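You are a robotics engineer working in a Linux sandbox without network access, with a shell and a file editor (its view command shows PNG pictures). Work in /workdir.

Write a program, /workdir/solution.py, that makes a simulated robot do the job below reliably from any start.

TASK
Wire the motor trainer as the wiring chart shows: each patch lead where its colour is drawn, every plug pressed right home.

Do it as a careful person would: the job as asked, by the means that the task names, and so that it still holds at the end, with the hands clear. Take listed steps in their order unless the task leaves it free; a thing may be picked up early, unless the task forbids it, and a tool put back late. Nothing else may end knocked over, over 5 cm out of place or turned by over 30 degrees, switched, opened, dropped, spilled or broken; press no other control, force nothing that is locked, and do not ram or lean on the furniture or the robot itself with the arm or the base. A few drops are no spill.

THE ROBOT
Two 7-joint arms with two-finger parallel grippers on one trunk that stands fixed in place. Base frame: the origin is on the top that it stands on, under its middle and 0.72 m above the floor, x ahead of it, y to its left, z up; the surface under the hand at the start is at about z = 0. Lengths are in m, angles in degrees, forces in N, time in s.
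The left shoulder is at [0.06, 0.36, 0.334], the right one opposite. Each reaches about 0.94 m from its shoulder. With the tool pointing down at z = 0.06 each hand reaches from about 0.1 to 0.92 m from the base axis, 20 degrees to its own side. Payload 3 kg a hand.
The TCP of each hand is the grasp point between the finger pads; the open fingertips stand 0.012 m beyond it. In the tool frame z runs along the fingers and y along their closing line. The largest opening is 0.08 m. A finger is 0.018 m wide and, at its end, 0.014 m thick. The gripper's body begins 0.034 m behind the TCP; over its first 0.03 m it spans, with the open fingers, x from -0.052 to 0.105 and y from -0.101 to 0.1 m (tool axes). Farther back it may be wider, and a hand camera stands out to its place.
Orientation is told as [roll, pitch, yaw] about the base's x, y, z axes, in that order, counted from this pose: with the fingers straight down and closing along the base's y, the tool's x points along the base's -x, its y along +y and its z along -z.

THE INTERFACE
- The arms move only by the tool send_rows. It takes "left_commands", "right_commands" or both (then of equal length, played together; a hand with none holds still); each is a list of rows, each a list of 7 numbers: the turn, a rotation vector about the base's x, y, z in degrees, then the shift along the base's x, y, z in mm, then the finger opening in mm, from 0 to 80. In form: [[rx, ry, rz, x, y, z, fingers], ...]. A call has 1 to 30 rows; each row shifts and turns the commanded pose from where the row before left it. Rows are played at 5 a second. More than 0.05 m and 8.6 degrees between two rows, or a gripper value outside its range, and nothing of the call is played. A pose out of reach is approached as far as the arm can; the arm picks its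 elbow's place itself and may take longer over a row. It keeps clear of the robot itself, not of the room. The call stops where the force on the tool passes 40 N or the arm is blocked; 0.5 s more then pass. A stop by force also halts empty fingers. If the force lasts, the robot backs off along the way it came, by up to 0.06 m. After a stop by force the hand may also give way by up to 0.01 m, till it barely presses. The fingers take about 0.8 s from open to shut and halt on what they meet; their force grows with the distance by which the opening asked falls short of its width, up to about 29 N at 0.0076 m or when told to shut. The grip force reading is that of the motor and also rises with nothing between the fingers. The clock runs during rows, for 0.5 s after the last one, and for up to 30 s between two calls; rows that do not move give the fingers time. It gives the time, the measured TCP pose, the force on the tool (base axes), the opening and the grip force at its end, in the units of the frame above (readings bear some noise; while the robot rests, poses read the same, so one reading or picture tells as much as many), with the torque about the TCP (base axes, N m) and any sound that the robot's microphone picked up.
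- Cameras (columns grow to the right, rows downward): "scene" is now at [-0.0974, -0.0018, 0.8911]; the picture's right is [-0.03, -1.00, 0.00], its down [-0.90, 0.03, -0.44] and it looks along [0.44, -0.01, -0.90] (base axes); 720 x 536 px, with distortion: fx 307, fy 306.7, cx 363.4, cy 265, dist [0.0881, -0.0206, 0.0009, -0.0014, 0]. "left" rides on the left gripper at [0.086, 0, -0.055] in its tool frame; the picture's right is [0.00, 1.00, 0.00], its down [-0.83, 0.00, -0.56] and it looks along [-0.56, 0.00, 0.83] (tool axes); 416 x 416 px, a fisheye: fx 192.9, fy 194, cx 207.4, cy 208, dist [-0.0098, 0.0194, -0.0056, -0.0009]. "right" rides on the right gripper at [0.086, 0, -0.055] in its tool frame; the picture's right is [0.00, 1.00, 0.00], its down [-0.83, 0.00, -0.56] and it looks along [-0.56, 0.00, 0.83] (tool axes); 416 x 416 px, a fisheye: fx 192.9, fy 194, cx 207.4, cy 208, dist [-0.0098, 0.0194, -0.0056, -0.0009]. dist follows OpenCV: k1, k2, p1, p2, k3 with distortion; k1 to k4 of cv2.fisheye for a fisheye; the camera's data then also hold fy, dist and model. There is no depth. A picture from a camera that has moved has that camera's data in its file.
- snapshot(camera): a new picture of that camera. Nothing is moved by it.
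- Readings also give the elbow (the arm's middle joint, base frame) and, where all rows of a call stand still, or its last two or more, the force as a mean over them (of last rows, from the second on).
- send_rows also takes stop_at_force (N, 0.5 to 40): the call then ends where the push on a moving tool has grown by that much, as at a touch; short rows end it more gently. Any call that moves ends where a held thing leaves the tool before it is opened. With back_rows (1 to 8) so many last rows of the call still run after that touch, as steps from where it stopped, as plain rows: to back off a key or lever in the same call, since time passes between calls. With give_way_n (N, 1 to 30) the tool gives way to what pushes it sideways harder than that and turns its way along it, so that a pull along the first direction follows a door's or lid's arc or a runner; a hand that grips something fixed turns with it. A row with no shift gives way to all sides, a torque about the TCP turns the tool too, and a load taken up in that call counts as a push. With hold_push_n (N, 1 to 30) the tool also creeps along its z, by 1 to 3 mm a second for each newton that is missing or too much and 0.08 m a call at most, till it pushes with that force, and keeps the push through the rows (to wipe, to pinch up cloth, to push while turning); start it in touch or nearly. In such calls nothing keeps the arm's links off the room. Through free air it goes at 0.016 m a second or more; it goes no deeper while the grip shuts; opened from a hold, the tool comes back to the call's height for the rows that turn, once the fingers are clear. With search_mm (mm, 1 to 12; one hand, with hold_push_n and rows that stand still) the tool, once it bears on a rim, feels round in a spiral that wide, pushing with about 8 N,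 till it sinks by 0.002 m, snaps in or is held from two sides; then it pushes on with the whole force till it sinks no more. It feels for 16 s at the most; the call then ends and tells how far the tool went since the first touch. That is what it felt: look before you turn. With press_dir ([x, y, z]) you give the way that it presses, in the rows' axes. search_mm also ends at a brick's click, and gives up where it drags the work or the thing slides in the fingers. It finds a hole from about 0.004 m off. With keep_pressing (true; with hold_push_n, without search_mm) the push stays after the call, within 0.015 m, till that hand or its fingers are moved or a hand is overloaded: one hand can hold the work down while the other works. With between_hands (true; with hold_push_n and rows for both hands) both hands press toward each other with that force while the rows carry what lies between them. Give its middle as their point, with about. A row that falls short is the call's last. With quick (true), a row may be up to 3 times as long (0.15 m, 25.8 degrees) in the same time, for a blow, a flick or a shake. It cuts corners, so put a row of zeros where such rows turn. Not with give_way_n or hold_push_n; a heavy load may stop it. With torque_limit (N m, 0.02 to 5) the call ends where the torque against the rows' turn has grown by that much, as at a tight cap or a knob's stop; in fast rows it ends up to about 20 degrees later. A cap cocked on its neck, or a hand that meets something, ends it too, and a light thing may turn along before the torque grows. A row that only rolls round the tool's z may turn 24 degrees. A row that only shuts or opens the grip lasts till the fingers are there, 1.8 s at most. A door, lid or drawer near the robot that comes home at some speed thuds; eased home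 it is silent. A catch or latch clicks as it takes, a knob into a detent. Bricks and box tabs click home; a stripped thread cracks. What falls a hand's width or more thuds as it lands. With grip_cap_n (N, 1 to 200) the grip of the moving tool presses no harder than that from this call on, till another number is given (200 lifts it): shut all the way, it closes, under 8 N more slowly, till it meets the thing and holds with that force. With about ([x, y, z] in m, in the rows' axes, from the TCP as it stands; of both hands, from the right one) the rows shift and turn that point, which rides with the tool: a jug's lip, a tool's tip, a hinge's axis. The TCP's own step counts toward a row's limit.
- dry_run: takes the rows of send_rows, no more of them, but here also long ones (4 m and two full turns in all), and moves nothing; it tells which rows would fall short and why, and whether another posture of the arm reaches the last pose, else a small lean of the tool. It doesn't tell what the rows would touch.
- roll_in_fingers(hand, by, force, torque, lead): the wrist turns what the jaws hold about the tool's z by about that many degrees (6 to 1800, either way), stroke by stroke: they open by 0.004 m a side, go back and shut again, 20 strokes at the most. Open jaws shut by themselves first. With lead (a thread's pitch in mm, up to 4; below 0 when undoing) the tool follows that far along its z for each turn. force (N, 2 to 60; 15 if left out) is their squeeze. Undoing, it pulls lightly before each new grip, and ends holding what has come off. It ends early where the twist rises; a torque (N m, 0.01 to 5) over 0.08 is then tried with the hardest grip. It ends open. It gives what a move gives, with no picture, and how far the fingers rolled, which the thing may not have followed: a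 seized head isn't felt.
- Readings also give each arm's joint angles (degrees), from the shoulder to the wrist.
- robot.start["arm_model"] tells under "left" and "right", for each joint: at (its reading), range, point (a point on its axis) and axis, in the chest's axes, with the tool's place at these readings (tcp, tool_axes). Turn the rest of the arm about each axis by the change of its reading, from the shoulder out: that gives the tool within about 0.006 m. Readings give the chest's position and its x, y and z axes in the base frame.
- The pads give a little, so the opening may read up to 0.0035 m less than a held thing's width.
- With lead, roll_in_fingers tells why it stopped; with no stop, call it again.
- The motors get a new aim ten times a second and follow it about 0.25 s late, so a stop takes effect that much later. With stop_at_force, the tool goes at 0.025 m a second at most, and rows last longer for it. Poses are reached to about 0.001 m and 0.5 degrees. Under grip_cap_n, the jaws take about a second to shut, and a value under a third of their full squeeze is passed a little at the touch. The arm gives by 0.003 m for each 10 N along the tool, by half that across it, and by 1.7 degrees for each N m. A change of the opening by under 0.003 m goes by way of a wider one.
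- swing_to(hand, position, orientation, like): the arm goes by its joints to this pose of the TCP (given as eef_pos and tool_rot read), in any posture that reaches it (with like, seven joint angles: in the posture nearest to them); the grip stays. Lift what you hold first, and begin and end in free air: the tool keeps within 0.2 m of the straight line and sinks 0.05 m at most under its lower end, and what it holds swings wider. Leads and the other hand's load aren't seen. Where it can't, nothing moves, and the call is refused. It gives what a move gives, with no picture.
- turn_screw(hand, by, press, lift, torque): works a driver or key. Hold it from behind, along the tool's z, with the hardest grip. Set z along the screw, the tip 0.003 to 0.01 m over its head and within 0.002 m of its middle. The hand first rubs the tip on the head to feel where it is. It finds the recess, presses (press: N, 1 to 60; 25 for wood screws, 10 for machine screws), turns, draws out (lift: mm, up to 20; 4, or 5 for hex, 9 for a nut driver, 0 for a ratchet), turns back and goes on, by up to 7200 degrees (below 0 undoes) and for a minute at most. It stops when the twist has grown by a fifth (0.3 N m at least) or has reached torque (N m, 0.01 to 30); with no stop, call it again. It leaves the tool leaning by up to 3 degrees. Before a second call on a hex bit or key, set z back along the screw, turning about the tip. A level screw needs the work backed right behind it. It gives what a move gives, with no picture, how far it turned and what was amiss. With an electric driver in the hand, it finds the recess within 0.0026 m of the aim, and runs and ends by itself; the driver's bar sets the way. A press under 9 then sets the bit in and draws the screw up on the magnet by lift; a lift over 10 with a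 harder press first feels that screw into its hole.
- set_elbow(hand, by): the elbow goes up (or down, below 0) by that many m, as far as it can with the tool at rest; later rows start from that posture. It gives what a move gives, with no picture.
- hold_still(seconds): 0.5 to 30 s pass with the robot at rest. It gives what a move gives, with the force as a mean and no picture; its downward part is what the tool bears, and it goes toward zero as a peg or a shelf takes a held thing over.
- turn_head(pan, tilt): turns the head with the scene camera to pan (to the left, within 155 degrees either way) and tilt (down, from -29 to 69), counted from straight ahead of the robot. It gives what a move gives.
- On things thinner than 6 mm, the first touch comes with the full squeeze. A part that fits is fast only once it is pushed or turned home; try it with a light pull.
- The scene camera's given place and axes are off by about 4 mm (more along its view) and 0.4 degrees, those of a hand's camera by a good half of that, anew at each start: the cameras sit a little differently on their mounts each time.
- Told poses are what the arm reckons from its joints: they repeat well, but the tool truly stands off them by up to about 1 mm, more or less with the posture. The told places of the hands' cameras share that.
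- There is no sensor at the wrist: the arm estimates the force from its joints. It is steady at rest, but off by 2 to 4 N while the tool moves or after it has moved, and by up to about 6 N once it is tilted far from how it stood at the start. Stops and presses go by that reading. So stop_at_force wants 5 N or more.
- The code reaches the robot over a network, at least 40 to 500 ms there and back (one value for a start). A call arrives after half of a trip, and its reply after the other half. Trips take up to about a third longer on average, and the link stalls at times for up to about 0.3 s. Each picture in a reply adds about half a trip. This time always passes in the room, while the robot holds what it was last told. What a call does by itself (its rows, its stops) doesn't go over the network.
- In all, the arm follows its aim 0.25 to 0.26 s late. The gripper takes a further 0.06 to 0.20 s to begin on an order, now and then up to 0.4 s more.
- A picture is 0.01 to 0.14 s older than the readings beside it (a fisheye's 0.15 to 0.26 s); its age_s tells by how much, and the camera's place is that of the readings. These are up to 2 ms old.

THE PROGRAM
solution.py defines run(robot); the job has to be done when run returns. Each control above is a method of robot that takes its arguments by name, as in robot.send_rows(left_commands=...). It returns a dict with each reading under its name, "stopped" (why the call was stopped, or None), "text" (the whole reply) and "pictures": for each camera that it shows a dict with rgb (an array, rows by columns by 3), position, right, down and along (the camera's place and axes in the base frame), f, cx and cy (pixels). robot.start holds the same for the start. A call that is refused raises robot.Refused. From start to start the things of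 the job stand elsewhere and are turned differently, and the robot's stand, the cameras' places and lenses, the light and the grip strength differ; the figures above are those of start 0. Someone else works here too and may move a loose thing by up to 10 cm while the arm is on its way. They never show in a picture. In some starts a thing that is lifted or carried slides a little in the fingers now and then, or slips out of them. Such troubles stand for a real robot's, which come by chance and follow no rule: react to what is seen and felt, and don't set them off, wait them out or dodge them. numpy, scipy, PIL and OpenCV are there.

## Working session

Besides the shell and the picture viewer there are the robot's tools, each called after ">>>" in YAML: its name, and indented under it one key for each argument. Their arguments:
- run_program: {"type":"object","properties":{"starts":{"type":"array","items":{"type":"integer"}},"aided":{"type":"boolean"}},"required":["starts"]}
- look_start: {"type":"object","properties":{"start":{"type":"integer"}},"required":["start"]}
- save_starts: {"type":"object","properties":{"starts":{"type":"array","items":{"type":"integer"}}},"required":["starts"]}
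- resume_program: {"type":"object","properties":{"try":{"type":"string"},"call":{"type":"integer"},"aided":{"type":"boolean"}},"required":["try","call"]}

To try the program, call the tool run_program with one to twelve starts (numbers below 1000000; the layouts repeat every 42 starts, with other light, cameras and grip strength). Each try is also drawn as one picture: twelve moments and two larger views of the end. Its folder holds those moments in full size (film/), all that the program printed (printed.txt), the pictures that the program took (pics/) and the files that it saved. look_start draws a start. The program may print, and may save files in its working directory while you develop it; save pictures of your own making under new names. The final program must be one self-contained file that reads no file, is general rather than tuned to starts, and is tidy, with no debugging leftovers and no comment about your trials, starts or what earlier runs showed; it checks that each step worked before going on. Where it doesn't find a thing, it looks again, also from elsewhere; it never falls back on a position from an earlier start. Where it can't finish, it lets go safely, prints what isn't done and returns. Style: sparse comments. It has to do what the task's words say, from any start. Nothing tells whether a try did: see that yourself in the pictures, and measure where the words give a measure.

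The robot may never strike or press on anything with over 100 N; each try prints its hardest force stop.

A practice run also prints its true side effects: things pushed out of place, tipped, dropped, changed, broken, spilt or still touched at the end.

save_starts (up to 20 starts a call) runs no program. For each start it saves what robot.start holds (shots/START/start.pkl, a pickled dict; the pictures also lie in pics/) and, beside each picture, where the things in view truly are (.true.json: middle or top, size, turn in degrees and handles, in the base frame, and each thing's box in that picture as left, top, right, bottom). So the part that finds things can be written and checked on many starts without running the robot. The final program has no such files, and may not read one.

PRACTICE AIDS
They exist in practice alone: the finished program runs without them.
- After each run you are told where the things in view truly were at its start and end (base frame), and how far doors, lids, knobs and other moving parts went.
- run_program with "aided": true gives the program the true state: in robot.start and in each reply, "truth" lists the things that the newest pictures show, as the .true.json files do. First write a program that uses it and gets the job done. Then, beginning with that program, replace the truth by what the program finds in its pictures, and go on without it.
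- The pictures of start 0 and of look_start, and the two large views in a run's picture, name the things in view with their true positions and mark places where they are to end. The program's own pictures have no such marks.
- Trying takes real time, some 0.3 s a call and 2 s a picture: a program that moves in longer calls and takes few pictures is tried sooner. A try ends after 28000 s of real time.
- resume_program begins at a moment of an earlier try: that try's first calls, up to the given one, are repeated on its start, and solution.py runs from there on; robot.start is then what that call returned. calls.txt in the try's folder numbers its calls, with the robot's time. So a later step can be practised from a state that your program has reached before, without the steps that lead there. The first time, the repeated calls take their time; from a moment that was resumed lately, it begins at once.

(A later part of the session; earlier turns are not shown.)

```bash
cd /workdir && ls && wc -l src/*.py dev.py && cat src/a_core.py
```

```text
__pycache__
base.py
build.sh
cal.py
ch.py
col.py
dev.py
e1.py
e2.py
e3.py
e4.py
e5.py
e6.py
grid.py
k1.py
k2.py
kin.py
lg.py
lib0.py
mont.py
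pics
runs
shots
solution.py
src
start0
t1.py
t2.py
t3.py
t4.py
tri.py
v
  240 src/a_core.py
  446 src/b_vision.py
  169 src/c_motion.py
  518 src/d_task.py
   52 dev.py
 1425 total
"""Wires the motor trainer as its chart shows.

The plugs lie flat and have to go in upright: one hand picks a plug up by its
pin, the other takes it over by the body and presses it into its socket.
"""
from collections import namedtuple
from itertools import product

import cv2
import numpy as np
from scipy.optimize import least_squares, linear_sum_assignment
from scipy.spatial.transform import Rotation

X, Y, Z = np.eye(3)
DOWN = np.diag([-1.0, 1.0, -1.0])
HANDS = ("left", "right")
OTHER = {"left": "right", "right": "left"}

# The trainer's face, measured from its middle (x away from the robot, y to the left).
SOCKETS = {
    "+12": (0.0611, 0.0792), "0 V": (0.0225, 0.0792), "PWM": (-0.0365, 0.0789),
    "COUNT": (-0.0751, 0.0788), "V+": (0.0614, 0.0222), "GND": (0.0166, 0.0221),
    "IN": (-0.0363, 0.0219), "A": (0.0391, -0.0225), "B": (-0.0096, -0.0227),
    "M1": (0.0170, -0.0857), "M2": (-0.0276, -0.0859), "ENC": (-0.0723, -0.0860),
}
NAMES = list(SOCKETS)
LAYOUT = np.array(list(SOCKETS.values()))
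SOCKET_TOP = 0.035
TRAINER_HALF = np.array([0.098, 0.129, 0.035])
ROTOR = np.array([0.050, -0.092])

# The chart repeats the face, enlarged, on a leaning board.
CHART_LEAN, CHART_SCALE, CHART_MIDDLE, CHART_HEIGHT, CHART_WIDTH = 30.0, 1.377, 0.139, 0.303, 0.424

# Hue and saturation of the leads' colours, with the trainer's face taken as white.
HUES = {"red": (0, 0.66), "orange": (22, 0.68), "yellow": (47, 0.64), "green": (137, 0.52), "blue": (-137, 0.58)}
COLOURS = [*HUES, "black"]

# A plug, measured from the front face of its body.
PIN, BODY, CONE, RADIUS = 0.017, 0.028, 0.008, 0.0055
CORD = 0.27


class Trouble(Exception):
    """A step did not work out."""


def unit(v):
    v = np.asarray(v, float)
    return v / (np.linalg.norm(v, axis=-1, keepdims=True) + 1e-12)


def norm(v):
    return np.linalg.norm(v, axis=-1)


def turn(axis, degrees):
    return Rotation.from_rotvec(unit(axis) * np.radians(degrees)).as_matrix()


def frame(z, x):
    z = unit(z)
    x = unit(x - z * (x @ z))
    return np.array([x, np.cross(z, x), z]).T


def from_rpy(angles):
    return Rotation.from_euler("xyz", angles, degrees=True).as_matrix() @ DOWN


def angle_between(A, B):
    trace = np.einsum("...ij,...ij->...", A, B)
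    return np.degrees(np.arccos(np.clip((trace - 1) / 2, -1, 1)))


def heading(degrees):
    return turn(Z, degrees) @ X


def box_distance(P, low, high):
    d = np.maximum(np.asarray(low) - P, P - np.asarray(high))
    return norm(np.maximum(d, 0)) + np.minimum(d.max(-1), 0)


def post_distance(P, xy, top):
    return np.hypot(norm(P[..., :2] - xy), np.maximum(P[..., 2] - top, 0))


def hand_spheres(gap):
    """Spheres (x, y, z, radius) that fill the gripper, in the tool frame."""
    s = [(x, y, -0.047, 0.013) for x in (-0.008, 0.008) for y in np.linspace(-0.088, 0.088, 11)]
    s += [(0, y, -0.075, 0.031) for y in np.linspace(-0.072, 0.072, 5)]
    s += [(-0.038, y, z, 0.015) for y in (-0.008, 0.008) for z in (-0.053, -0.078)]
    s += [(0.086, 0, -0.055, 0.021), (0.06, 0, -0.085, 0.014)]
    s += [(0, 0, -0.13, 0.047), (0, 0.055, -0.135, 0.027), (0, -0.055, -0.135, 0.027)]
    for side in (-1, 1):
        s += [(x, side * (gap / 2 + 0.017), -0.026, 0.009) for x in (-0.003, 0.003)]
        s += [(x, side * (gap / 2 + 0.011), -0.011, 0.007) for x in (-0.003, 0.003)]
        s += [(x, side * (gap / 2 + y), z, 0.004)
              for x in (-0.005, 0.005) for y in (0.004, 0.010) for z in (0.0, 0.008)]
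    return np.array(s)


class Arm:
    """Kinematics of one arm, for many postures at once."""

    def __init__(self, start, hand):
        model = start["arm_model"][hand]
        chest = np.array(start["chest position"])
        axes = np.array(start["chest axes"])
        self.q0 = np.radians(model["at"])
        self.limits = np.radians(model["range"])
        self.mid = self.limits.mean(1)
        self.half = self.limits[:, 1] - self.mid
        self.points = np.array(model["point"]) @ axes + chest
        self.axes = unit(np.array(model["axis"]) @ axes)
        self.tcp = np.array(model["tcp"]) @ axes + chest
        self.tool = (np.array(model["tool_axes"]) @ axes).T
        self.cross = np.array([np.cross(np.eye(3), a) for a in self.axes])
        self.seeds = np.radians([[q1, q2, q3, 140, q5, 40, 0]
                                 for q1, q2, q3 in ((25, 10, 20), (-25, 35, 75))
                                 for q5 in (-70, 10, 100)])

    def fk(self, Q):
        n = len(Q)
        R, t = np.tile(np.eye(3), (n, 1, 1)), np.zeros((n, 3))
        points, axes = np.empty((n, 7, 3)), np.empty((n, 7, 3))
        for i, K in enumerate(self.cross):
            points[:, i] = R @ self.points[i] + t
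            axes[:, i] = R @ self.axes[i]
            d = (Q[:, i] - self.q0[i])[:, None, None]
            R = R @ (np.eye(3) + np.sin(d) * K + (1 - np.cos(d)) * (K @ K))
            t = points[:, i] - R @ self.points[i]
        return R @ self.tcp + t, R @ self.tool, points, axes

    def ik(self, p, R, Q, steps=24, relax=True):
        """Postures for poses (p, R) from seeds Q, and their margin to the joint limits in degrees."""
        Q = np.array(Q, float)
        for step in range(steps):
            tcp, tool, points, axes = self.fk(Q)
            z = tool[:, :, 2]
            error = np.hstack([p - tcp, 0.3 * (R[:, :, 2] - z)])
            J = np.concatenate([np.cross(axes, tcp[:, None] - points),
                                0.3 * np.cross(axes, z[:, None])], 2)[:, :6]
            drift = np.zeros((len(Q), 6))
            if relax and step < steps - 5:
                u = ((Q - self.mid) / self.half)[:, :6]
                drift = -0.8 * u ** 7 - 0.25 * u * [1, 0.3, 1, 0, 0.3, 0]
            rest = error - np.einsum("nij,ni->nj", J, drift)
            G = np.swapaxes(J, 1, 2) @ J + 1e-4 * np.eye(6)
            dq = drift + (J @ np.linalg.solve(G, rest[..., None]))[..., 0]
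            dq *= np.minimum(1, 0.4 / (np.abs(dq).max(1, keepdims=True) + 1e-9))
            Q[:, :6] = np.clip(Q[:, :6] + dq, *self.limits[:6].T)
        tcp, tool, _, axes = self.fk(Q)
        have, want = tool[:, :, 0], R[:, :, 0]
        roll = np.arctan2((np.cross(have, want) * axes[:, 6]).sum(1), (have * want).sum(1))
        Q[:, 6] = (Q[:, 6] + roll - self.mid[6] + np.pi) % (2 * np.pi) - np.pi + self.mid[6]
        margin = np.degrees((self.half - np.abs(Q - self.mid)).min(1))
        missed = norm(p - tcp) + 0.3 * norm(R[:, :, 2] - tool[:, :, 2]) > 0.002
        return Q, np.where(missed, -90.0, margin)

    def spheres(self, Q, gap):
        """Centres and radii of spheres round the gripper and then round the links."""
        tcp, tool, points, axes = self.fk(Q)
        hand = hand_spheres(gap)
        shoulder, elbow, wrist = points[:, 1], points[:, 3], points[:, 5]
        fore = axes[:, 4] * np.sign(((wrist - elbow) * axes[:, 4]).sum(1))[:, None]
        side, z = axes[:, 5], tool[:, :, 2]
        links = [(tcp - 0.18 * z, 0.05), (tcp - 0.23 * z, 0.052), (wrist, 0.055),
                 (wrist + 0.07 * side, 0.055), (wrist - 0.08 * fore + 0.08 * side, 0.04),
                 (wrist - 0.16 * fore + 0.05 * side, 0.05), (wrist - 0.24 * fore, 0.06),
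                 (wrist - 0.31 * fore, 0.06), (elbow + 0.05 * axes[:, 3], 0.06),
                 (elbow - 0.05 * axes[:, 3], 0.06), (0.4 * shoulder + 0.6 * points[:, 2], 0.065),
                 (shoulder + 0.06 * axes[:, 1], 0.065), (shoulder - 0.06 * axes[:, 1], 0.065)]
        centres = np.concatenate([tcp[:, None] + hand[:, :3] @ np.swapaxes(tool, 1, 2),
                                  np.stack([c for c, _ in links], 1)], 1)
        return centres, np.r_[hand[:, 3], [r for _, r in links]]

    def awkwardness(self, Q):
        tcp, _, points, axes = self.fk(Q)
        J = np.concatenate([np.cross(axes, tcp[:, None] - points), 0.3 * axes], 2)
        weakest = np.sqrt(np.abs(np.linalg.eigvalsh(np.swapaxes(J, 1, 2) @ J)[:, 0]))
        margin = np.degrees(self.half - np.abs(Q - self.mid))
        tight = (np.maximum(1 - margin / [30, 30, 30, 18, 30, 35, 25], 0) ** 2).sum(1)
        return 2 * tight + np.maximum(1 - weakest / 0.05, 0) * 2 + np.maximum(0.55 - points[:, 3, 2], 0) * 5


N_HAND = len(hand_spheres(0))
FINGERS = np.arange(N_HAND) >= N_HAND - 24


class Room:
    """What stands in the arms' way."""

    def __init__(self, bases):
        self.bases = bases
        self.trainer = None
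        self.chart = None
        self.filled = {}

    def on_trainer(self, xy, z=SOCKET_TOP):
        xy = np.asarray(xy, float)
        flat = np.concatenate([xy, np.zeros_like(xy[..., :1])], -1)
        return flat @ turn(Z, self.trainer[2]).T + [*self.trainer[:2], z]

    def socket(self, name):
        return self.on_trainer(SOCKETS[name])

    def in_trainer_frame(self, P):
        return (P - [*self.trainer[:2], 0]) @ turn(Z, self.trainer[2])

    def trainer_distance(self, P):
        return box_distance(self.in_trainer_frame(P), -TRAINER_HALF, TRAINER_HALF)

    def chart_frame(self):
        """The middle of the chart's foot, and its axes: up the face, to the left, out of the face."""
        return np.array([*self.chart[:2], 0]), turn(Z, self.chart[2]) @ turn(Y, CHART_LEAN - 90)

    def chart_distance(self, P):
        foot, axes = self.chart_frame()
        half = CHART_WIDTH / 2
        return box_distance((P - foot) @ axes, (-0.01, -half, -0.2), (CHART_HEIGHT, half, 0))

    def distance(self, P, skip=None):
        """Distance from the fixed things other than the table top."""
        d = np.minimum(0.74 - P[..., 0], box_distance(P, (0.15, -2, -1), (1, -0.45, 0.17)))
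        d = np.minimum(d, box_distance(P, (0.5, -2, -1), (1, -0.45, 0.32)))
        d = np.minimum(d, box_distance(P, (-0.06, -0.04, 0), (0.062, 0.04, 0.16)))
        d = np.minimum(d, box_distance(P, (-0.15, -0.035, 0), (0.03, 0.035, 1.0)))
        for base in self.bases:
            d = np.minimum(d, post_distance(P, base[:2], 0.26) - 0.072)
        if self.chart is not None:
            d = np.minimum(d, self.chart_distance(P))
        if self.trainer is not None:
            d = np.minimum(d, self.trainer_distance(P))
            d = np.minimum(d, post_distance(P, self.on_trainer(ROTOR)[:2], 0.042) - 0.018)
            for name in self.filled:
                if name != skip:
                    d = np.minimum(d, post_distance(P, self.socket(name)[:2], SOCKET_TOP + 0.032) - RADIUS)
        return d
```

```bash
cd /workdir && cat src/b_vision.py
```

```text
def ramp(x, low, high):
    return np.clip((x - low) / (high - low), 0, 1)


def climb(score, x, spread, rounds=12, n=120):
    """Maximises a score that takes many guesses at once."""
    rng = np.random.default_rng(1)
    x, spread = np.array(x, float), np.array(spread, float)
    shape, best = np.diag(spread), x
    for _ in range(rounds):
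        guesses = x + rng.normal(size=(n, len(x))) @ shape
        guesses[0], guesses[1] = x, best
        values = score(guesses)
        top = guesses[np.argsort(-values)[:n // 8]]
        best, value = top[0], values.max()
        steps = top - x
        cover = 0.3 * shape.T @ shape + 0.7 * steps.T @ steps / len(top) + np.diag(0.01 * spread + 1e-9) ** 2
        x, shape = top.mean(0), np.linalg.cholesky(cover).T
    return best, value


def box_depth(origin, rays, low, high):
    """How far rays go until they enter a box, and through which pair of faces."""
    rays = np.where(np.abs(rays) < 1e-6, 1e-6, rays)
    a, b = (np.asarray(low) - origin) / rays, (np.asarray(high) - origin) / rays
    enter, leave = np.minimum(a, b), np.maximum(a, b).min(-1)
    depth = enter.max(-1)
    return np.where((depth < leave) & (depth > 0), depth, np.inf), enter.argmax(-1)


class Camera:
    """What is learnt about one camera: how it sits on its mount and what it shows as white."""

    def __init__(self):
        self.mount = np.zeros(6)
        self.white = np.ones(3)
        self.grid = None


class View:
    """A picture with its geometry. `robot` holds the spheres of the arms when it was taken."""

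    def __init__(self, picture, camera, robot):
        self.picture, self.camera, self.robot = picture, camera, robot
        self.rgb = picture["rgb"].astype(np.float32)
        self.fisheye = picture.get("model") == "fisheye"
        self.f = np.array([picture["f"], picture.get("fy", picture["f"])])
        self.centre = np.array([picture["cx"], picture["cy"]])
        self.dist = np.array(picture.get("dist", [0] * 5), float)
        self.maps, self.depth, self.dark, self.printed = {}, None, None, None
        self.place(camera.mount)

    def place(self, mount):
        axes = np.array([self.picture[k] for k in ("right", "down", "along")])
        self.position = self.picture["position"] + mount[:3] @ axes
        self.axes = Rotation.from_rotvec(mount[3:]).as_matrix().T @ axes
        return self

    def bend(self, q):
        d = self.dist
        if self.fisheye:
            r = norm(q[..., :2]) + 1e-12
            t = np.arctan2(r, q[..., 2])
            s = t * t
            return q[..., :2] * (t * (1 + s * (d[0] + s * (d[1] + s * (d[2] + s * d[3])))) / r)[..., None]
        a, b = np.moveaxis(q[..., :2] / np.maximum(q[..., 2:], 1e-3), -1, 0)
        s = a * a + b * b
        m = np.minimum(s, 3)
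        k = 1 + m * (d[0] + m * (d[1] + m * d[4]))
        return np.stack([a * k + 2 * d[2] * a * b + d[3] * (s + 2 * a * a),
                         b * k + 2 * d[3] * a * b + d[2] * (s + 2 * b * b)], -1)

    def project(self, P):
        return self.bend((P - self.position) @ self.axes.T) * self.f + self.centre

    def local_rays(self, uv):
        want = (np.asarray(uv, float) - self.centre) / self.f
        guess = want
        for _ in range(6):
            r = norm(guess)[..., None] + 1e-12
            q = np.concatenate([guess * np.sin(r) / r, np.cos(r)] if self.fisheye else [guess, 1 + 0 * r], -1)
            guess = guess + want - self.bend(q)
        return unit(q)

    def rays(self, uv):
        return self.local_rays(uv) @ self.axes

    def read(self, image, P):
        uv = np.clip(self.project(P), -5, 2000).astype(np.float32)
        flat = uv.reshape(-1, 2)
        padded = np.resize(flat, (len(flat) // 256 + 1, 256, 2))
        values = cv2.remap(image, padded[..., 0], padded[..., 1], cv2.INTER_LINEAR)
        return values.reshape(-1, *image.shape[2:])[:len(flat)].reshape(*uv.shape[:-1], *image.shape[2:])

    def blot(self, image, centres, radii, values):
        """Paints balls into an image."""
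        ring = np.radians(np.arange(0, 360, 20))
        for centre, radius, value in zip(*np.broadcast_arrays(np.arange(len(centres)), radii, values)):
            way = centres[centre] - self.position
            away = norm(way)
            if away > 1.1 * radius and way @ self.axes[2] > away * (0.05 if self.fisheye else 0.3):
                a, b = frame(way, self.axes[0] + 0.3 * self.axes[1]).T[:2]
                rim = np.cos(ring)[:, None] * a + np.sin(ring)[:, None] * b
                rim = centres[centre] + rim * radius / np.sqrt(1 - (radius / away) ** 2)
                outline = np.clip(self.project(rim), -3000, 3000).round().astype(np.int32)
                cv2.fillConvexPoly(image, outline, float(value))

    def survey(self, room):
        """Works out for each pixel how far off the known things are, and where they are dark or printed."""
        height, width = self.rgb.shape[:2]
        if self.camera.grid is None:
            pixels = np.stack(np.meshgrid(np.arange(width), np.arange(height)), -1)
            self.camera.grid = self.local_rays(pixels).astype(np.float32)
        rays = self.camera.grid[::2, ::2] @ self.axes
        board, dark = np.full(rays.shape[:2], np.inf), np.zeros(rays.shape[:2], bool)
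        if room.chart is not None:
            foot, axes = room.chart_frame()
            half = CHART_WIDTH / 2
            board = box_depth((self.position - foot) @ axes, rays @ axes,
                              (0.008, -half, -0.02), (CHART_HEIGHT, half, -0.003))[0]
        depth = np.minimum(board, 9)
        if room.trainer is not None:
            origin, local = room.in_trainer_frame(self.position), rays @ turn(Z, room.trainer[2])
            low, high = TRAINER_HALF * [-1, -1, 0], TRAINER_HALF
            depth = np.minimum(depth, box_depth(origin, local, low, high)[0])
            reach, face = box_depth(origin, local, low - 0.0015, high + 0.0015)
            dark = np.isfinite(reach) & (face != 2)
        self.depth, self.dark, self.printed = (
            cv2.resize(a.astype(np.float32), (width, height), interpolation=cv2.INTER_NEAREST)
            for a in (depth, dark, board == depth))
        if room.trainer is not None:
            self.blot(self.dark, room.on_trainer(LAYOUT), 0.0075, 1)
        centres, radii = self.robot
        away = norm(centres - self.position)
        order = np.argsort(-away)
        self.blot(self.depth, centres[order], radii[order], away[order])
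        self.dark[self.depth < cv2.resize(depth, (width, height), interpolation=cv2.INTER_NEAREST) - 0.001] = 1
        if self.fisheye:
            self.depth[self.camera.grid[..., 2] < 0.46] = 0
        self.maps = {}
        return self

    def sees(self, P, slack=0.002):
        return self.read(self.depth, P) > norm(P - self.position) - slack

    def shade(self):
        if "shade" not in self.maps:
            rgb = self.rgb / self.camera.white.astype(np.float32)
            value = rgb.max(2)
            a, b = rgb[..., 0] - (rgb[..., 1] + rgb[..., 2]) / 2, 0.866 * (rgb[..., 1] - rgb[..., 2])
            bright = np.percentile(value[self.depth > 0][::7], 85)
            self.maps["shade"] = np.degrees(np.arctan2(b, a)), np.hypot(a, b) / (value + 8), value / bright
        return self.maps["shade"]

    def likeness(self, colour):
        """From -1 to 1: how much each pixel has that colour. 0 where the picture cannot tell."""
        if colour not in self.maps:
            hue, saturation, value = self.shade()
            if colour == "black":
                ground = cv2.morphologyEx(value, cv2.MORPH_CLOSE, np.ones((29, 29), np.uint8)) + 0.01
                like = ramp(value / np.minimum(ground, 0.75), 0.8, 0.42) * ramp(saturation, 0.4, 0.26)
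                like = np.minimum(like, 1 - 0.5 * self.dark)
            else:
                centre, full = HUES[colour]
                off = (hue - centre + 180) % 360 - 180
                below, above = {"red": (25, 11), "orange": (11, 12), "yellow": (13, 25)}.get(colour, (25, 25))
                like = ramp(off, -below - 3, 3 - below) * ramp(off, above + 3, above - 3)
                like *= ramp(saturation, 0.22 if colour == "blue" else 0.1, 0.9 * full) * ramp(value, 0.12, 0.22)
            self.maps[colour] = (2 * like - 1).astype(np.float32)
        return self.maps[colour]


def flat_grid(xs, ys, z):
    return np.stack(np.meshgrid(xs, ys, [z], indexing="ij"), -1)[:, :, 0]


def place_layout(pose):
    return np.c_[LAYOUT, np.zeros(len(LAYOUT))] @ turn(Z, pose[2]).T + [pose[0], pose[1], SOCKET_TOP]


def find_trainer(view):
    """The pose (x, y, yaw) at which the twelve sockets fall on dark spots, or None."""
    step, pad = 0.002, 70
    xs, ys = np.arange(0.1, 0.68, step), np.arange(-0.35, 0.38, step)
    grey = np.log(view.read(view.rgb, flat_grid(xs, ys, SOCKET_TOP)).max(2) + 10)
    spots = cv2.morphologyEx(grey, cv2.MORPH_BLACKHAT, np.ones((13, 13), np.uint8))
    spots = cv2.GaussianBlur(spots, (0, 0), 2.0) - cv2.GaussianBlur(spots, (0, 0), 5.0)
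    spots = np.pad(np.sqrt(np.clip(spots, 0, 0.25)), pad)
    best, pose = 2.6, None
    for yaw in np.arange(-36, 36.1, 1.5):
        offsets = np.round(place_layout((0, 0, yaw))[:, :2] / step).astype(int) + pad
        total = sum(spots[i:i + len(xs), j:j + len(ys)] for i, j in offsets)
        i, j = np.unravel_index(total.argmax(), total.shape)
        if total[i, j] > best:
            best, pose = total[i, j], np.array([xs[i], ys[j], yaw])
    return pose


def find_socket(view, near):
    """The middle of the dark ring next to `near`, or None if it is not seen whole."""
    steps = np.arange(-30, 31) * 0.0004
    patch = flat_grid(steps, steps, 0)
    radius, grey = norm(patch), view.rgb.max(2)
    for turns in range(5):
        values = view.read(grey, near + patch)
        light = np.percentile(values, 80) + 1
        weight = np.maximum(ramp(values, 0.8 * light, 0.5 * light), (radius < 0.004) * (turns > 1))
        weight = weight * (radius < (0.011 if turns < 2 else 0.0083)) + 1e-9
        near = near + (patch * weight[..., None]).sum((0, 1)) / weight.sum()
    whole = 6.3 < np.sqrt(weight.sum() * 0.16 / np.pi) < 7.6 and view.sees(near + patch[::10, ::10] * 0.6, 0.02).all()
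    return near if whole else None


def calibrate(views, trainer):
    """Finds the mount of the views' camera and the trainer's pose. Returns the pose, or None."""
    camera = views[0].camera
    x = np.r_[camera.mount, trainer]
    for _ in range(2):
        seen = []
        for view in views:
            view.place(x[:6])
            found = [(i, find_socket(view, P)) for i, P in enumerate(place_layout(x[6:]))]
            seen += [(view, [i for i, P in found if P is not None],
                      view.project(np.reshape([P for _, P in found if P is not None], (-1, 3))))]
        if sum(len(which) >= 5 for _, which, _ in seen) < min(3, len(views)):
            return None

        def errors(x):
            sockets = place_layout(x[6:])
            pixels = [(view.place(x[:6]).project(sockets[which]) - uv).ravel() for view, which, uv in seen]
            return np.concatenate(pixels + [0.3 * x[:3] / 0.004, 0.3 * x[3:6] / 0.008])

        fit = least_squares(errors, x, loss="soft_l1", f_scale=0.3, x_scale=[0.001] * 8 + [0.3])
        x = fit.x
    if np.median(np.abs(fit.fun)) > 0.6:
        return None
    camera.mount = x[:6]
    for view in views:
        view.place(camera.mount)
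    return x[6:]


def learn_white(view, room):
    face = room.on_trainer(flat_grid(np.linspace(-0.07, 0.05, 20), np.linspace(-0.1, 0.1, 20), 0)[..., :2])
    white = np.median(view.read(view.rgb, face).reshape(-1, 3), 0) + 1
    view.camera.white = white / white.mean()


def chart_dots(poses):
    """The twelve dots for each chart pose (x, y, yaw)."""
    up = CHART_MIDDLE + CHART_SCALE * LAYOUT[:, 0]
    lean, yaw = np.radians(CHART_LEAN), np.radians(poses[:, 2:])
    back, left = up * np.sin(lean), CHART_SCALE * LAYOUT[:, 1]
    return np.stack([poses[:, :1] + back * np.cos(yaw) - left * np.sin(yaw),
                     poses[:, 1:2] + back * np.sin(yaw) + left * np.cos(yaw), up * np.cos(lean) + 0 * yaw], -1)


def find_chart(view):
    """The pose at which the chart's dots fall on spots of ink, or None."""
    size = 0.0085 * view.f[0] / norm(view.position - [0.55, 0, 0.14])
    ink = -np.log((view.rgb / view.camera.white).min(2) + 20).astype(np.float32)
    spots = cv2.GaussianBlur(ink, (0, 0), 0.7 * size) - cv2.GaussianBlur(ink, (0, 0), 1.6 * size)
    spots = np.sqrt(np.clip(spots, 0, 0.25))

    def score(poses):
        return view.read(spots, chart_dots(poses)).mean(1)

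    poses = np.stack(np.meshgrid(np.arange(0.38, 0.64, 0.007), np.arange(-0.2, 0.3, 0.007),
                                 np.arange(-36, 37, 4.0)), -1).reshape(-1, 3)
    starts = poses[np.argsort(-score(poses))[:3]]
    pose, value = max((climb(score, start, (0.004, 0.004, 2)) for start in starts), key=lambda fit: fit[1])
    return pose if value > 0.28 else None


def read_chart(view, pose):
    """The two sockets of each colour, or None if the dots are not plain to see."""
    dots = chart_dots(pose[None])[0]
    around = np.array([(0, 0, 0), (0, 1, 0), (0, -1, 0), (0.5, 0, 0.87), (-0.5, 0, -0.87)]) * 0.002
    likeness = np.array([view.read(view.likeness(c), dots[:, None] + around).mean(1) for c in COLOURS])
    slots, chosen = linear_sum_assignment(-np.repeat(likeness, 2, 0))
    if (likeness[slots // 2, chosen] <= likeness.max(0)[chosen] - 1e-6).any() or likeness.max(0).min() < -0.4:
        return None
    return {colour: [NAMES[j] for j in chosen[2 * i:2 * i + 2]] for i, colour in enumerate(COLOURS)}


def plug_outline():
    """Points on a plug's outline: along, across, rim bulge, outward (across, along), weight."""
    rows = [(a, s * RADIUS, 0, s, 0, 0.46 / 12) for a in np.linspace(-0.002, 0.002 - BODY, 6) for s in (-1, 1)]
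    for angle in np.radians([30, 55, 125, 150]):
        rows += [(0, RADIUS * np.cos(angle), RADIUS * np.sin(angle), 0.5 * np.cos(angle), 1, 0.34 / 4)]
    rows += [(-BODY - a, s * 0.003, 0, s, 0, 0.2 / 4) for a in (0.0045, 0.007) for s in (-1, 1)]
    return np.array(rows).T


OUTLINE = plug_outline()


def plug_evidence(clues, F, U, blur=0.0):
    """How well plugs with faces F and pins along U fit the clues (pairs of a view and a likeness).

    Gives the sum of the evidence and the most that it could be for what is in sight.
    """
    along, across, bulge, out_across, out_along, weight = (a[:, None] for a in OUTLINE)
    spine = F[:, None] + along * U[:, None]
    total, most = 0, 0
    for view, like in clues:
        sight = spine - view.position
        pixel = norm(sight)[..., None] / view.f[0]
        sight = unit(sight)
        side = unit(np.cross(U[:, None], sight))
        ahead = np.cross(sight, side)
        end_on = np.abs((sight * U[:, None]).sum(2, keepdims=True))
        edge = spine + across * side + bulge * end_on * ahead
        step = np.maximum(blur, np.clip(1.3 * pixel, 0.0009, 0.003)) * (out_across * side + out_along * ahead)
        core = spine + 0.4 * across * side - 0.002 * out_along * ahead
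        inner, outer, core = view.read(like, np.stack([edge - step, edge + step, core]))
        seen = view.sees(edge) * weight[:, 0] * np.minimum(0.0014 / pixel[..., 0], 1)
        total = total + (seen * (0.4 * (inner - outer) + 0.3 * core - 0.1 - 0.5 * end_on[..., 0] ** 8)).sum(1)
        most = most + seen.sum(1)
    return total, most


def cord_evidence(clues, F, U):
    """From -1 to 1: whether a cord leaves the rear end rather than the pin."""
    total, most = 0, 1e-6
    for view, like in clues:
        side = unit(np.cross(U, F - view.position))[:, None]
        for along, sign in ((-0.040, 1), (-0.046, 1), (0.012, -1), (0.021, -1)):
            P = (F + along * U)[:, None] + side * np.linspace(-1, 1, 5)[:, None] * (0.003 if sign > 0 else 0.002)
            seen = view.sees(P[:, 2])
            total, most = total + sign * seen * view.read(like, P).max(1), most + seen
    return total / most


def tilted(u, angles):
    """Directions turned from u sideways and upward by small angles (radians)."""
    up, side = frame(u, Z if abs(u[2]) < 0.9 else X).T[:2]
    return unit(u + angles[:, :1] * side + angles[:, 1:] * up)


class Plug:
    def __init__(self, face, pin, score=0.0):
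        self.face, self.pin, self.score = face, pin, score

    def at(self, along):
        return self.face + np.multiply.outer(along, self.pin)

    @property
    def middle(self):
        return self.at(-BODY / 2)


def resting(room, F, U):
    """Favours plugs that lie on the table or the trainer, and forbids plugs inside them."""
    ends = F[:, None] + np.array([PIN, 0, -BODY])[:, None] * U[:, None]
    over = np.minimum(ends[..., 2], room.trainer_distance(ends))
    over = over - np.array([0.002, RADIUS, RADIUS]) * np.sqrt(1.0001 - U[:, 2:] ** 2)
    lowest = over.min(1)
    return np.minimum(lowest, 0) * 60 - 0.1 * ramp(lowest, 0, 0.008) - 0.1 * ramp(np.abs(U[:, 2]), 0, 0.5)


def fit_plug(clues, plug, room):
    def unpack(x):
        U = tilted(plug.pin, x[:, 3:])
        return plug.middle + x[:, :3] + U * BODY / 2, U

    def score(x, blur):
        return plug_evidence(clues, *unpack(x), blur)[0] + resting(room, *unpack(x))

    x, _ = climb(lambda x: score(x, 0.002), np.zeros(5), [0.002] * 3 + [0.15] * 2, 5, 80)
    x, _ = climb(lambda x: score(x, 0), x, [0.001] * 3 + [0.08] * 2, 7, 80)
    F, U = unpack(x[None])
    total, most = plug_evidence(clues, F, U)
    score = total / np.maximum(most + 0.1, 0.8) + resting(room, F, U) + 0.15 * (cord_evidence(clues, F, U) - 0.7)
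    return Plug(F[0], U[0], float(score[0]))


def thick_spots(clues, room, within, heights):
    """Points at these heights where the colour is as thick as a plug's body."""
    seeds = []
    for view, like in clues:
        row, column = np.nonzero((like > 0.3) & (view.depth > 0.07))
        rays = view.camera.grid[row, column] @ view.axes
        rays = rays[rays[:, 2] < -0.15]
        P = view.position + rays[:, None] * ((heights - view.position[2]) / rays[:, 2:])[..., None]
        seeds.append(P[view.sees(P)])
    P = np.concatenate(seeds)
    P = P[np.unique(np.round(P / 0.003), axis=0, return_index=True)[1]]
    P = P[within(P) & (room.distance(P) > 0.002)]
    ring = np.exp(2j * np.pi * np.arange(8) / 8)
    star = np.r_[0, 0.003 * ring[::2], 0.012 * ring][:, None]
    total, most = np.zeros(len(P)), 0.3 if len(heights) < 3 else 1.0
    for view, like in clues:
        side = unit(np.cross(P - view.position, view.axes[1]))
        up = unit(np.cross(P - view.position, side))
        values = view.read(like, P[:, None] + star.real * side[:, None] + star.imag * up[:, None])
        seen = view.sees(P)
        total, most = total + seen * (values[:, :5].mean(1) - np.maximum(values[:, 5:].mean(1) + 0.3, 0)), most + seen
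    thick, picked = total / most, []
    while len(picked) < 40 and len(P) and thick.max() > 0.1:
        picked.append(P[thick.argmax()])
        thick[norm(P - picked[-1]) < 0.007] = -9
    return picked


def find_plugs(views, colour, room, within, count=2, known=()):
    """Loose plugs of a colour other than the known ones. `within` tells for points whether to look there."""
    clues = [(view, np.minimum(view.likeness(colour), 1 - view.printed)) for view in views]

    def explain(plug):
        for view, like in clues:
            blank = np.zeros_like(like)
            view.blot(blank, plug.at(np.linspace(-0.003, -BODY, 8)), 0.0065, 1)
            like[blank > 0] = np.minimum(like[blank > 0], 0)

    for plug in known:
        explain(plug)
    level = [turn(Z, yaw) @ X for yaw in range(0, 360, 12)]
    steep = [turn(Z, yaw) @ turn(Y, dip) @ X for dip, step in ((0, 20), (30, 24), (-30, 24), (60, 45))
             for yaw in range(0, 360, step)] + [-Z]
    searches = [(np.array([RADIUS, SOCKET_TOP + RADIUS]), level, 0.55)]
    if len(views) > 1:
        searches.append((np.arange(0.008, 0.12, 0.004), steep, 0.45))
    plugs = []
    for heights, ways, enough in searches:
        spots = thick_spots(clues, room, within, heights) if len(plugs) < count else []
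        if not spots:
            continue
        U = np.tile(ways, (len(spots) * 3, 1))
        F = np.repeat(spots * 3, len(ways), 0) + U * np.repeat([0.009, 0.014, 0.019], len(U) // 3)[:, None]
        total, most = plug_evidence(clues, F, U, 0.0025)
        value = total / (most + 0.3) + np.maximum(resting(room, F, U), -0.25) + 0.1 * cord_evidence(clues, F, U)
        middles, fits = F - U * BODY / 2, []
        while len(fits) < 2 * count + 2 and value.max() > 0.15:
            i = value.argmax()
            fits.append(fit_plug(clues, Plug(F[i], U[i]), room))
            for middle, pin in ((middles[i], U[i]), (fits[-1].middle, fits[-1].pin)):
                value[(norm(middles - middle) < 0.012) & (U @ pin > -0.3)] = -9
        for plug in sorted(fits, key=lambda p: -p.score):
            total, most = plug_evidence(clues, plug.face[None], plug.pin[None])
            if len(plugs) < count and min(plug.score, total[0] / (most[0] + 1e-6) + 0.1) > enough:
                plugs.append(plug)
                explain(plug)
    return plugs
```

```bash
cd /workdir && cat src/c_motion.py && cat dev.py && cat build.sh
```

```text
class Mover:
    """Plans and plays the arms' moves and keeps the latest readings."""

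    def __init__(self, robot):
        self.robot = robot
        self.now = robot.start
        self.arms = {h: Arm(robot.start, h) for h in HANDS}
        self.room = Room([arm.points[0] for arm in self.arms.values()])
        self.opening = {h: self.gap(h) for h in HANDS}
        self.aim = {h: self.pose(h) for h in HANDS}
        self.rng = np.random.default_rng(0)

    def pose(self, hand):
        return np.array(self.now[hand + "_eef_pos"]), from_rpy(self.now[hand + "_tool_rot"])

    def joints(self, hand):
        return np.radians(self.now[hand + "_joint angles"])

    def gap(self, hand):
        return self.now[hand + "_finger_gap"]

    def force(self, hand):
        return np.array(self.now.get(hand + "_mean force", self.now[hand + "_ft_force"]))

    def clearance(self, hand, Q, gap=None, other=None, meeting=False, skip=None):
        """Free space round the arm at postures Q. The fingers count with 1 cm more than they have."""
        gap = self.opening[hand] if gap is None else gap
        P, r = self.arms[hand].spheres(Q, gap)
        d = np.minimum(self.room.distance(P[:, :-2], skip), P[:, :-2, 2]) - r[:-2]
        d[:, :N_HAND] += 0.01 * FINGERS
        d[:, N_HAND:] -= 0.008
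        own = norm(P[:, :N_HAND + 2, None] - P[:, None, -3:]) - r[:N_HAND + 2, None] - r[-3:]
        free = np.minimum(d.min(1), own.min((1, 2)))
        if other is False:
            return free
        other = self.joints(OTHER[hand]) if other is None else other
        P2, r2 = self.arms[OTHER[hand]].spheres(np.atleast_2d(other), self.opening[OTHER[hand]])
        square = (P * P).sum(2)[:, :, None] + (P2 * P2).sum(2)[:, None] - 2 * P @ np.swapaxes(P2, 1, 2)
        between = np.sqrt(np.abs(square)) - r[:, None] - r2 - 0.012
        if meeting:
            between[:, :N_HAND, :N_HAND] = 1
        return np.minimum(free, between.min((1, 2)))

    def postures(self, hand, poses, near=None, **around):
        """The best posture for each pose, with its cost (infinite where there is none)."""
        arm = self.arms[hand]
        near = self.joints(hand) if near is None else near
        seeds = np.vstack([near, arm.seeds])
        n, k = len(poses), len(seeds)
        p = np.repeat([pose[0] for pose in poses], k, 0)
        R = np.repeat([pose[1] for pose in poses], k, 0)
        Q, margin = arm.ik(p, R, np.tile(seeds, (n, 1)))
        cost = np.full(n * k, np.inf)
        ok = np.flatnonzero(margin > 3)
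        if len(ok):
            free = self.clearance(hand, Q[ok], **around)
            ease = arm.awkwardness(Q[ok]) + 0.15 * norm(Q[ok] - near) + np.maximum(0.02 - free, 0) * 60
            cost[ok] = np.where(free > 0.003, ease, np.inf)
        best = cost.reshape(n, k).argmin(1) + k * np.arange(n)
        return Q[best], cost[best]

    def follow(self, hand, q, p, R):
        """The posture that a short straight move from q to (p, R) ends in, or None."""
        Q, margin = self.arms[hand].ik(p[None], R[None], q[None], steps=10, relax=False)
        return Q[0] if margin[0] > 2 and np.abs(Q[0] - q).max() < 1.3 else None

    def route(self, hand, goal, floor=0.0, anchor=None, reach=CORD, start=None, **around):
        """Postures to swing through, keeping the TCP over `floor` and within `reach` of `anchor`."""
        arm = self.arms[hand]
        start = self.joints(hand) if start is None else start
        t = np.linspace(0, 1, 13)[:, None]
        need = np.clip(self.clearance(hand, np.array([start, goal]), **around) - 0.004, -0.03, 0.015)
        ends = arm.fk(np.array([start, goal]))[0]
        low = np.minimum(ends[:, 2] - 0.005, floor)
        far = None if anchor is None else np.maximum(norm(ends - anchor) + 0.003, reach).max()

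        def passable(A, B, first, last):
            Q = (A[:, None] * (1 - t) + B[:, None] * t).reshape(-1, 7)
            tcp = arm.fk(Q)[0].reshape(len(A), -1, 3)
            ramp = np.clip(1 - 3 * t[:, 0], 0, 1)
            want = 0.015 + first * ramp * (need[0] - 0.015) + last * ramp[::-1] * (need[1] - 0.015)
            lowest = min(low[0] if first else floor, low[1] if last else floor)
            ok = tcp[..., 2].min(1) >= lowest
            if far is not None:
                ok &= norm(tcp - anchor).max(1) <= far
            if ok.any():
                free = self.clearance(hand, Q.reshape(len(A), -1, 7)[ok].reshape(-1, 7), **around)
                ok[ok] = (free.reshape(-1, len(t)) >= want).all(1)
            return ok

        if passable(start[None], goal[None], 1, 1)[0]:
            return [goal]
        for spread in (0.03, 0.06, 0.1, 0.15, 0.2):
            share = self.rng.uniform(0.1, 0.9, (60, 1))
            Q = start * (1 - share) + goal * share
            p, R = arm.fk(Q)[:2]
            p = ends[0] * (1 - share) + ends[1] * share
            p = p + self.rng.normal(size=p.shape) * spread * 0.7 + Z * spread * (1 if far is None else 0.3)
            via, margin = arm.ik(p, R, Q, steps=12)
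            via = via[margin > 5]
            via = via[np.argsort(norm(via - start) + norm(via - goal))]
            if len(via):
                via = via[passable(np.tile(start, (len(via), 1)), via, 1, 0)]
            if len(via):
                via = via[passable(via, np.tile(goal, (len(via), 1)), 0, 1)]
            if len(via):
                return [via[0], goal]
        return None

    def swing(self, hand, goal, **limits):
        path = self.route(hand, goal, **limits)
        if path is None:
            raise Trouble(f"no free way for the {hand} arm")
        for q in path:
            p, R = (a[0] for a in self.arms[hand].fk(q[None])[:2])
            angles = Rotation.from_matrix(R @ DOWN).as_euler("xyz", degrees=True)
            try:
                self.now = self.robot.swing_to(hand=hand, position=p.tolist(), orientation=angles.tolist(),
                                               like=np.degrees(q).tolist())
            except self.robot.Refused:
                self.line(hand, p, R)
            self.aim[hand] = (p, R)
            self.check_arrival(hand)

    def check_arrival(self, hand, slack=0.006):
        (p, R), (aim_p, aim_R) = self.pose(hand), self.aim[hand]
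        if self.now["stopped"] or norm(p - aim_p) > slack or angle_between(R, aim_R) > 3:
            self.aim[hand] = (p, R)
            raise Trouble(f"the {hand} arm did not get where it was sent")

    def send(self, hand, rows, **options):
        rows = [[float(v) for v in row] for row in rows]
        try:
            self.now = self.robot.send_rows(**{hand + "_commands": rows}, **options)
        except self.robot.Refused as refusal:
            raise Trouble(str(refusal))
        self.opening[hand] = rows[-1][6] / 1000
        return self.now["stopped"]

    def line(self, hand, p, R=None, gap=None, step=0.025, rest=0, **options):
        """Moves straight. With a force stop among the options, tells whether it touched."""
        p0, R0 = self.aim[hand]
        R = R0 if R is None else R
        gap = 1000 * (self.opening[hand] if gap is None else gap)
        spin = Rotation.from_matrix(R @ R0.T).as_rotvec(degrees=True)
        n = int(np.ceil(max(norm(p - p0) / step, norm(spin) / 7, 1)))
        rows = [[*spin / n, *(p - p0) * 1000 / n, gap]] * n + [[0] * 6 + [gap]] * rest
        for i in range(0, len(rows), 30):
            if self.send(hand, rows[i:i + 30], **options):
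                break
        self.aim[hand] = (p, R)
        if "stop_at_force" in options and self.now["stopped"]:
            way = unit(p - p0)
            self.aim[hand] = (p0 + way * ((self.pose(hand)[0] - p0) @ way), R)
            return True
        self.check_arrival(hand, 0.012 if "stop_at_force" in options else 0.006)
        return False

    def shift(self, hand, by, **options):
        return self.line(hand, self.aim[hand][0] + by, **options)

    def settle(self, hand):
        self.send(hand, [[0] * 6 + [1000 * self.opening[hand]]])

    def grip(self, hand, gap, **options):
        self.send(hand, [[0] * 6 + [1000 * gap]] * 2, **options)
        return self.gap(hand)


class Spy:
    """Development only: logs every call."""
    def __init__(self, robot):
        self.r = robot; self.start = robot.start; self.Refused = robot.Refused
        self.log = []; self.last = robot.start; self.n = 0; self.job = None
        self.out = open('trace.txt', 'w')
        import time; self.time = time; self.t0 = time.time()
    def note(self, *a):
        with np.printoptions(precision=4, suppress=True, linewidth=300):
            print('[%d %.0fs %.0fr]' % (self.n, self.last.get('clock', 0), self.time.time() - self.t0), *a, file=self.out); self.out.flush()
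    def __getattr__(self, name):
        def call(**k):
            import sys, copy
            f = sys._getframe(1); names = []
            while f and f.f_code.co_name not in ('run', 'work'): names.append(f.f_code.co_name); f = f.f_back
            tag = '>'.join(n for n in names[::-1] if n not in ('seat_plug', 'look', 'send'))
            try: r = getattr(self.r, name)(**k)
            except self.Refused as e:
                self.note('REFUSED', name, tag, str(e)[:300]); raise
            self.n += 1
            if name == 'snapshot':
                j = self.job
                state = dict(trainer=j.room.trainer, chart=j.room.chart, filled=dict(j.room.filled), mount=j.cameras[k['camera']].mount, white=j.cameras[k['camera']].white,
                             held={h: (p.face, p.pin) for h, p in j.held.items()})
                self.log.append((tag, k['camera'], dict(r, now={a: b for a, b in self.last.items() if a not in ('pictures', 'arm_model', 'truth')}, n=self.n, state=state)))
                self.note('snap', len(self.log) - 1, k['camera'], tag)
            else:
                self.last = r
                h = k.get('hand') or ('left' if 'left_commands' in k else 'right')
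                heard = [l for l in r['text'].split('\n') if 'heard' in l]
                self.note('   ', tag, h, r[h + '_eef_pos'], r[h + '_tool_rot'], 'F', r[h + '_ft_force'], 'gap', r[h + '_finger_gap'], *heard, (r['stopped'] or '')[:90])
            return r
        return call
    def save(self):
        import pickle
        pickle.dump(self.log, open('log.pkl', 'wb'))


_run = run
_init = Job.__init__
def _spy_init(self, robot):
    robot.job = self; _init(self, robot)
Job.__init__ = _spy_init
def run(robot):
    global note
    spy = Spy(robot); note = spy.note
    try: _run(spy)
    except Exception:
        import traceback; spy.note(traceback.format_exc()); print(traceback.format_exc()[-500:])
    spy.save()
#!/bin/sh
cd /workdir; cat src/a_core.py src/b_vision.py src/c_motion.py src/d_task.py dev.py > solution.py; python3 -m py_compile solution.py
```

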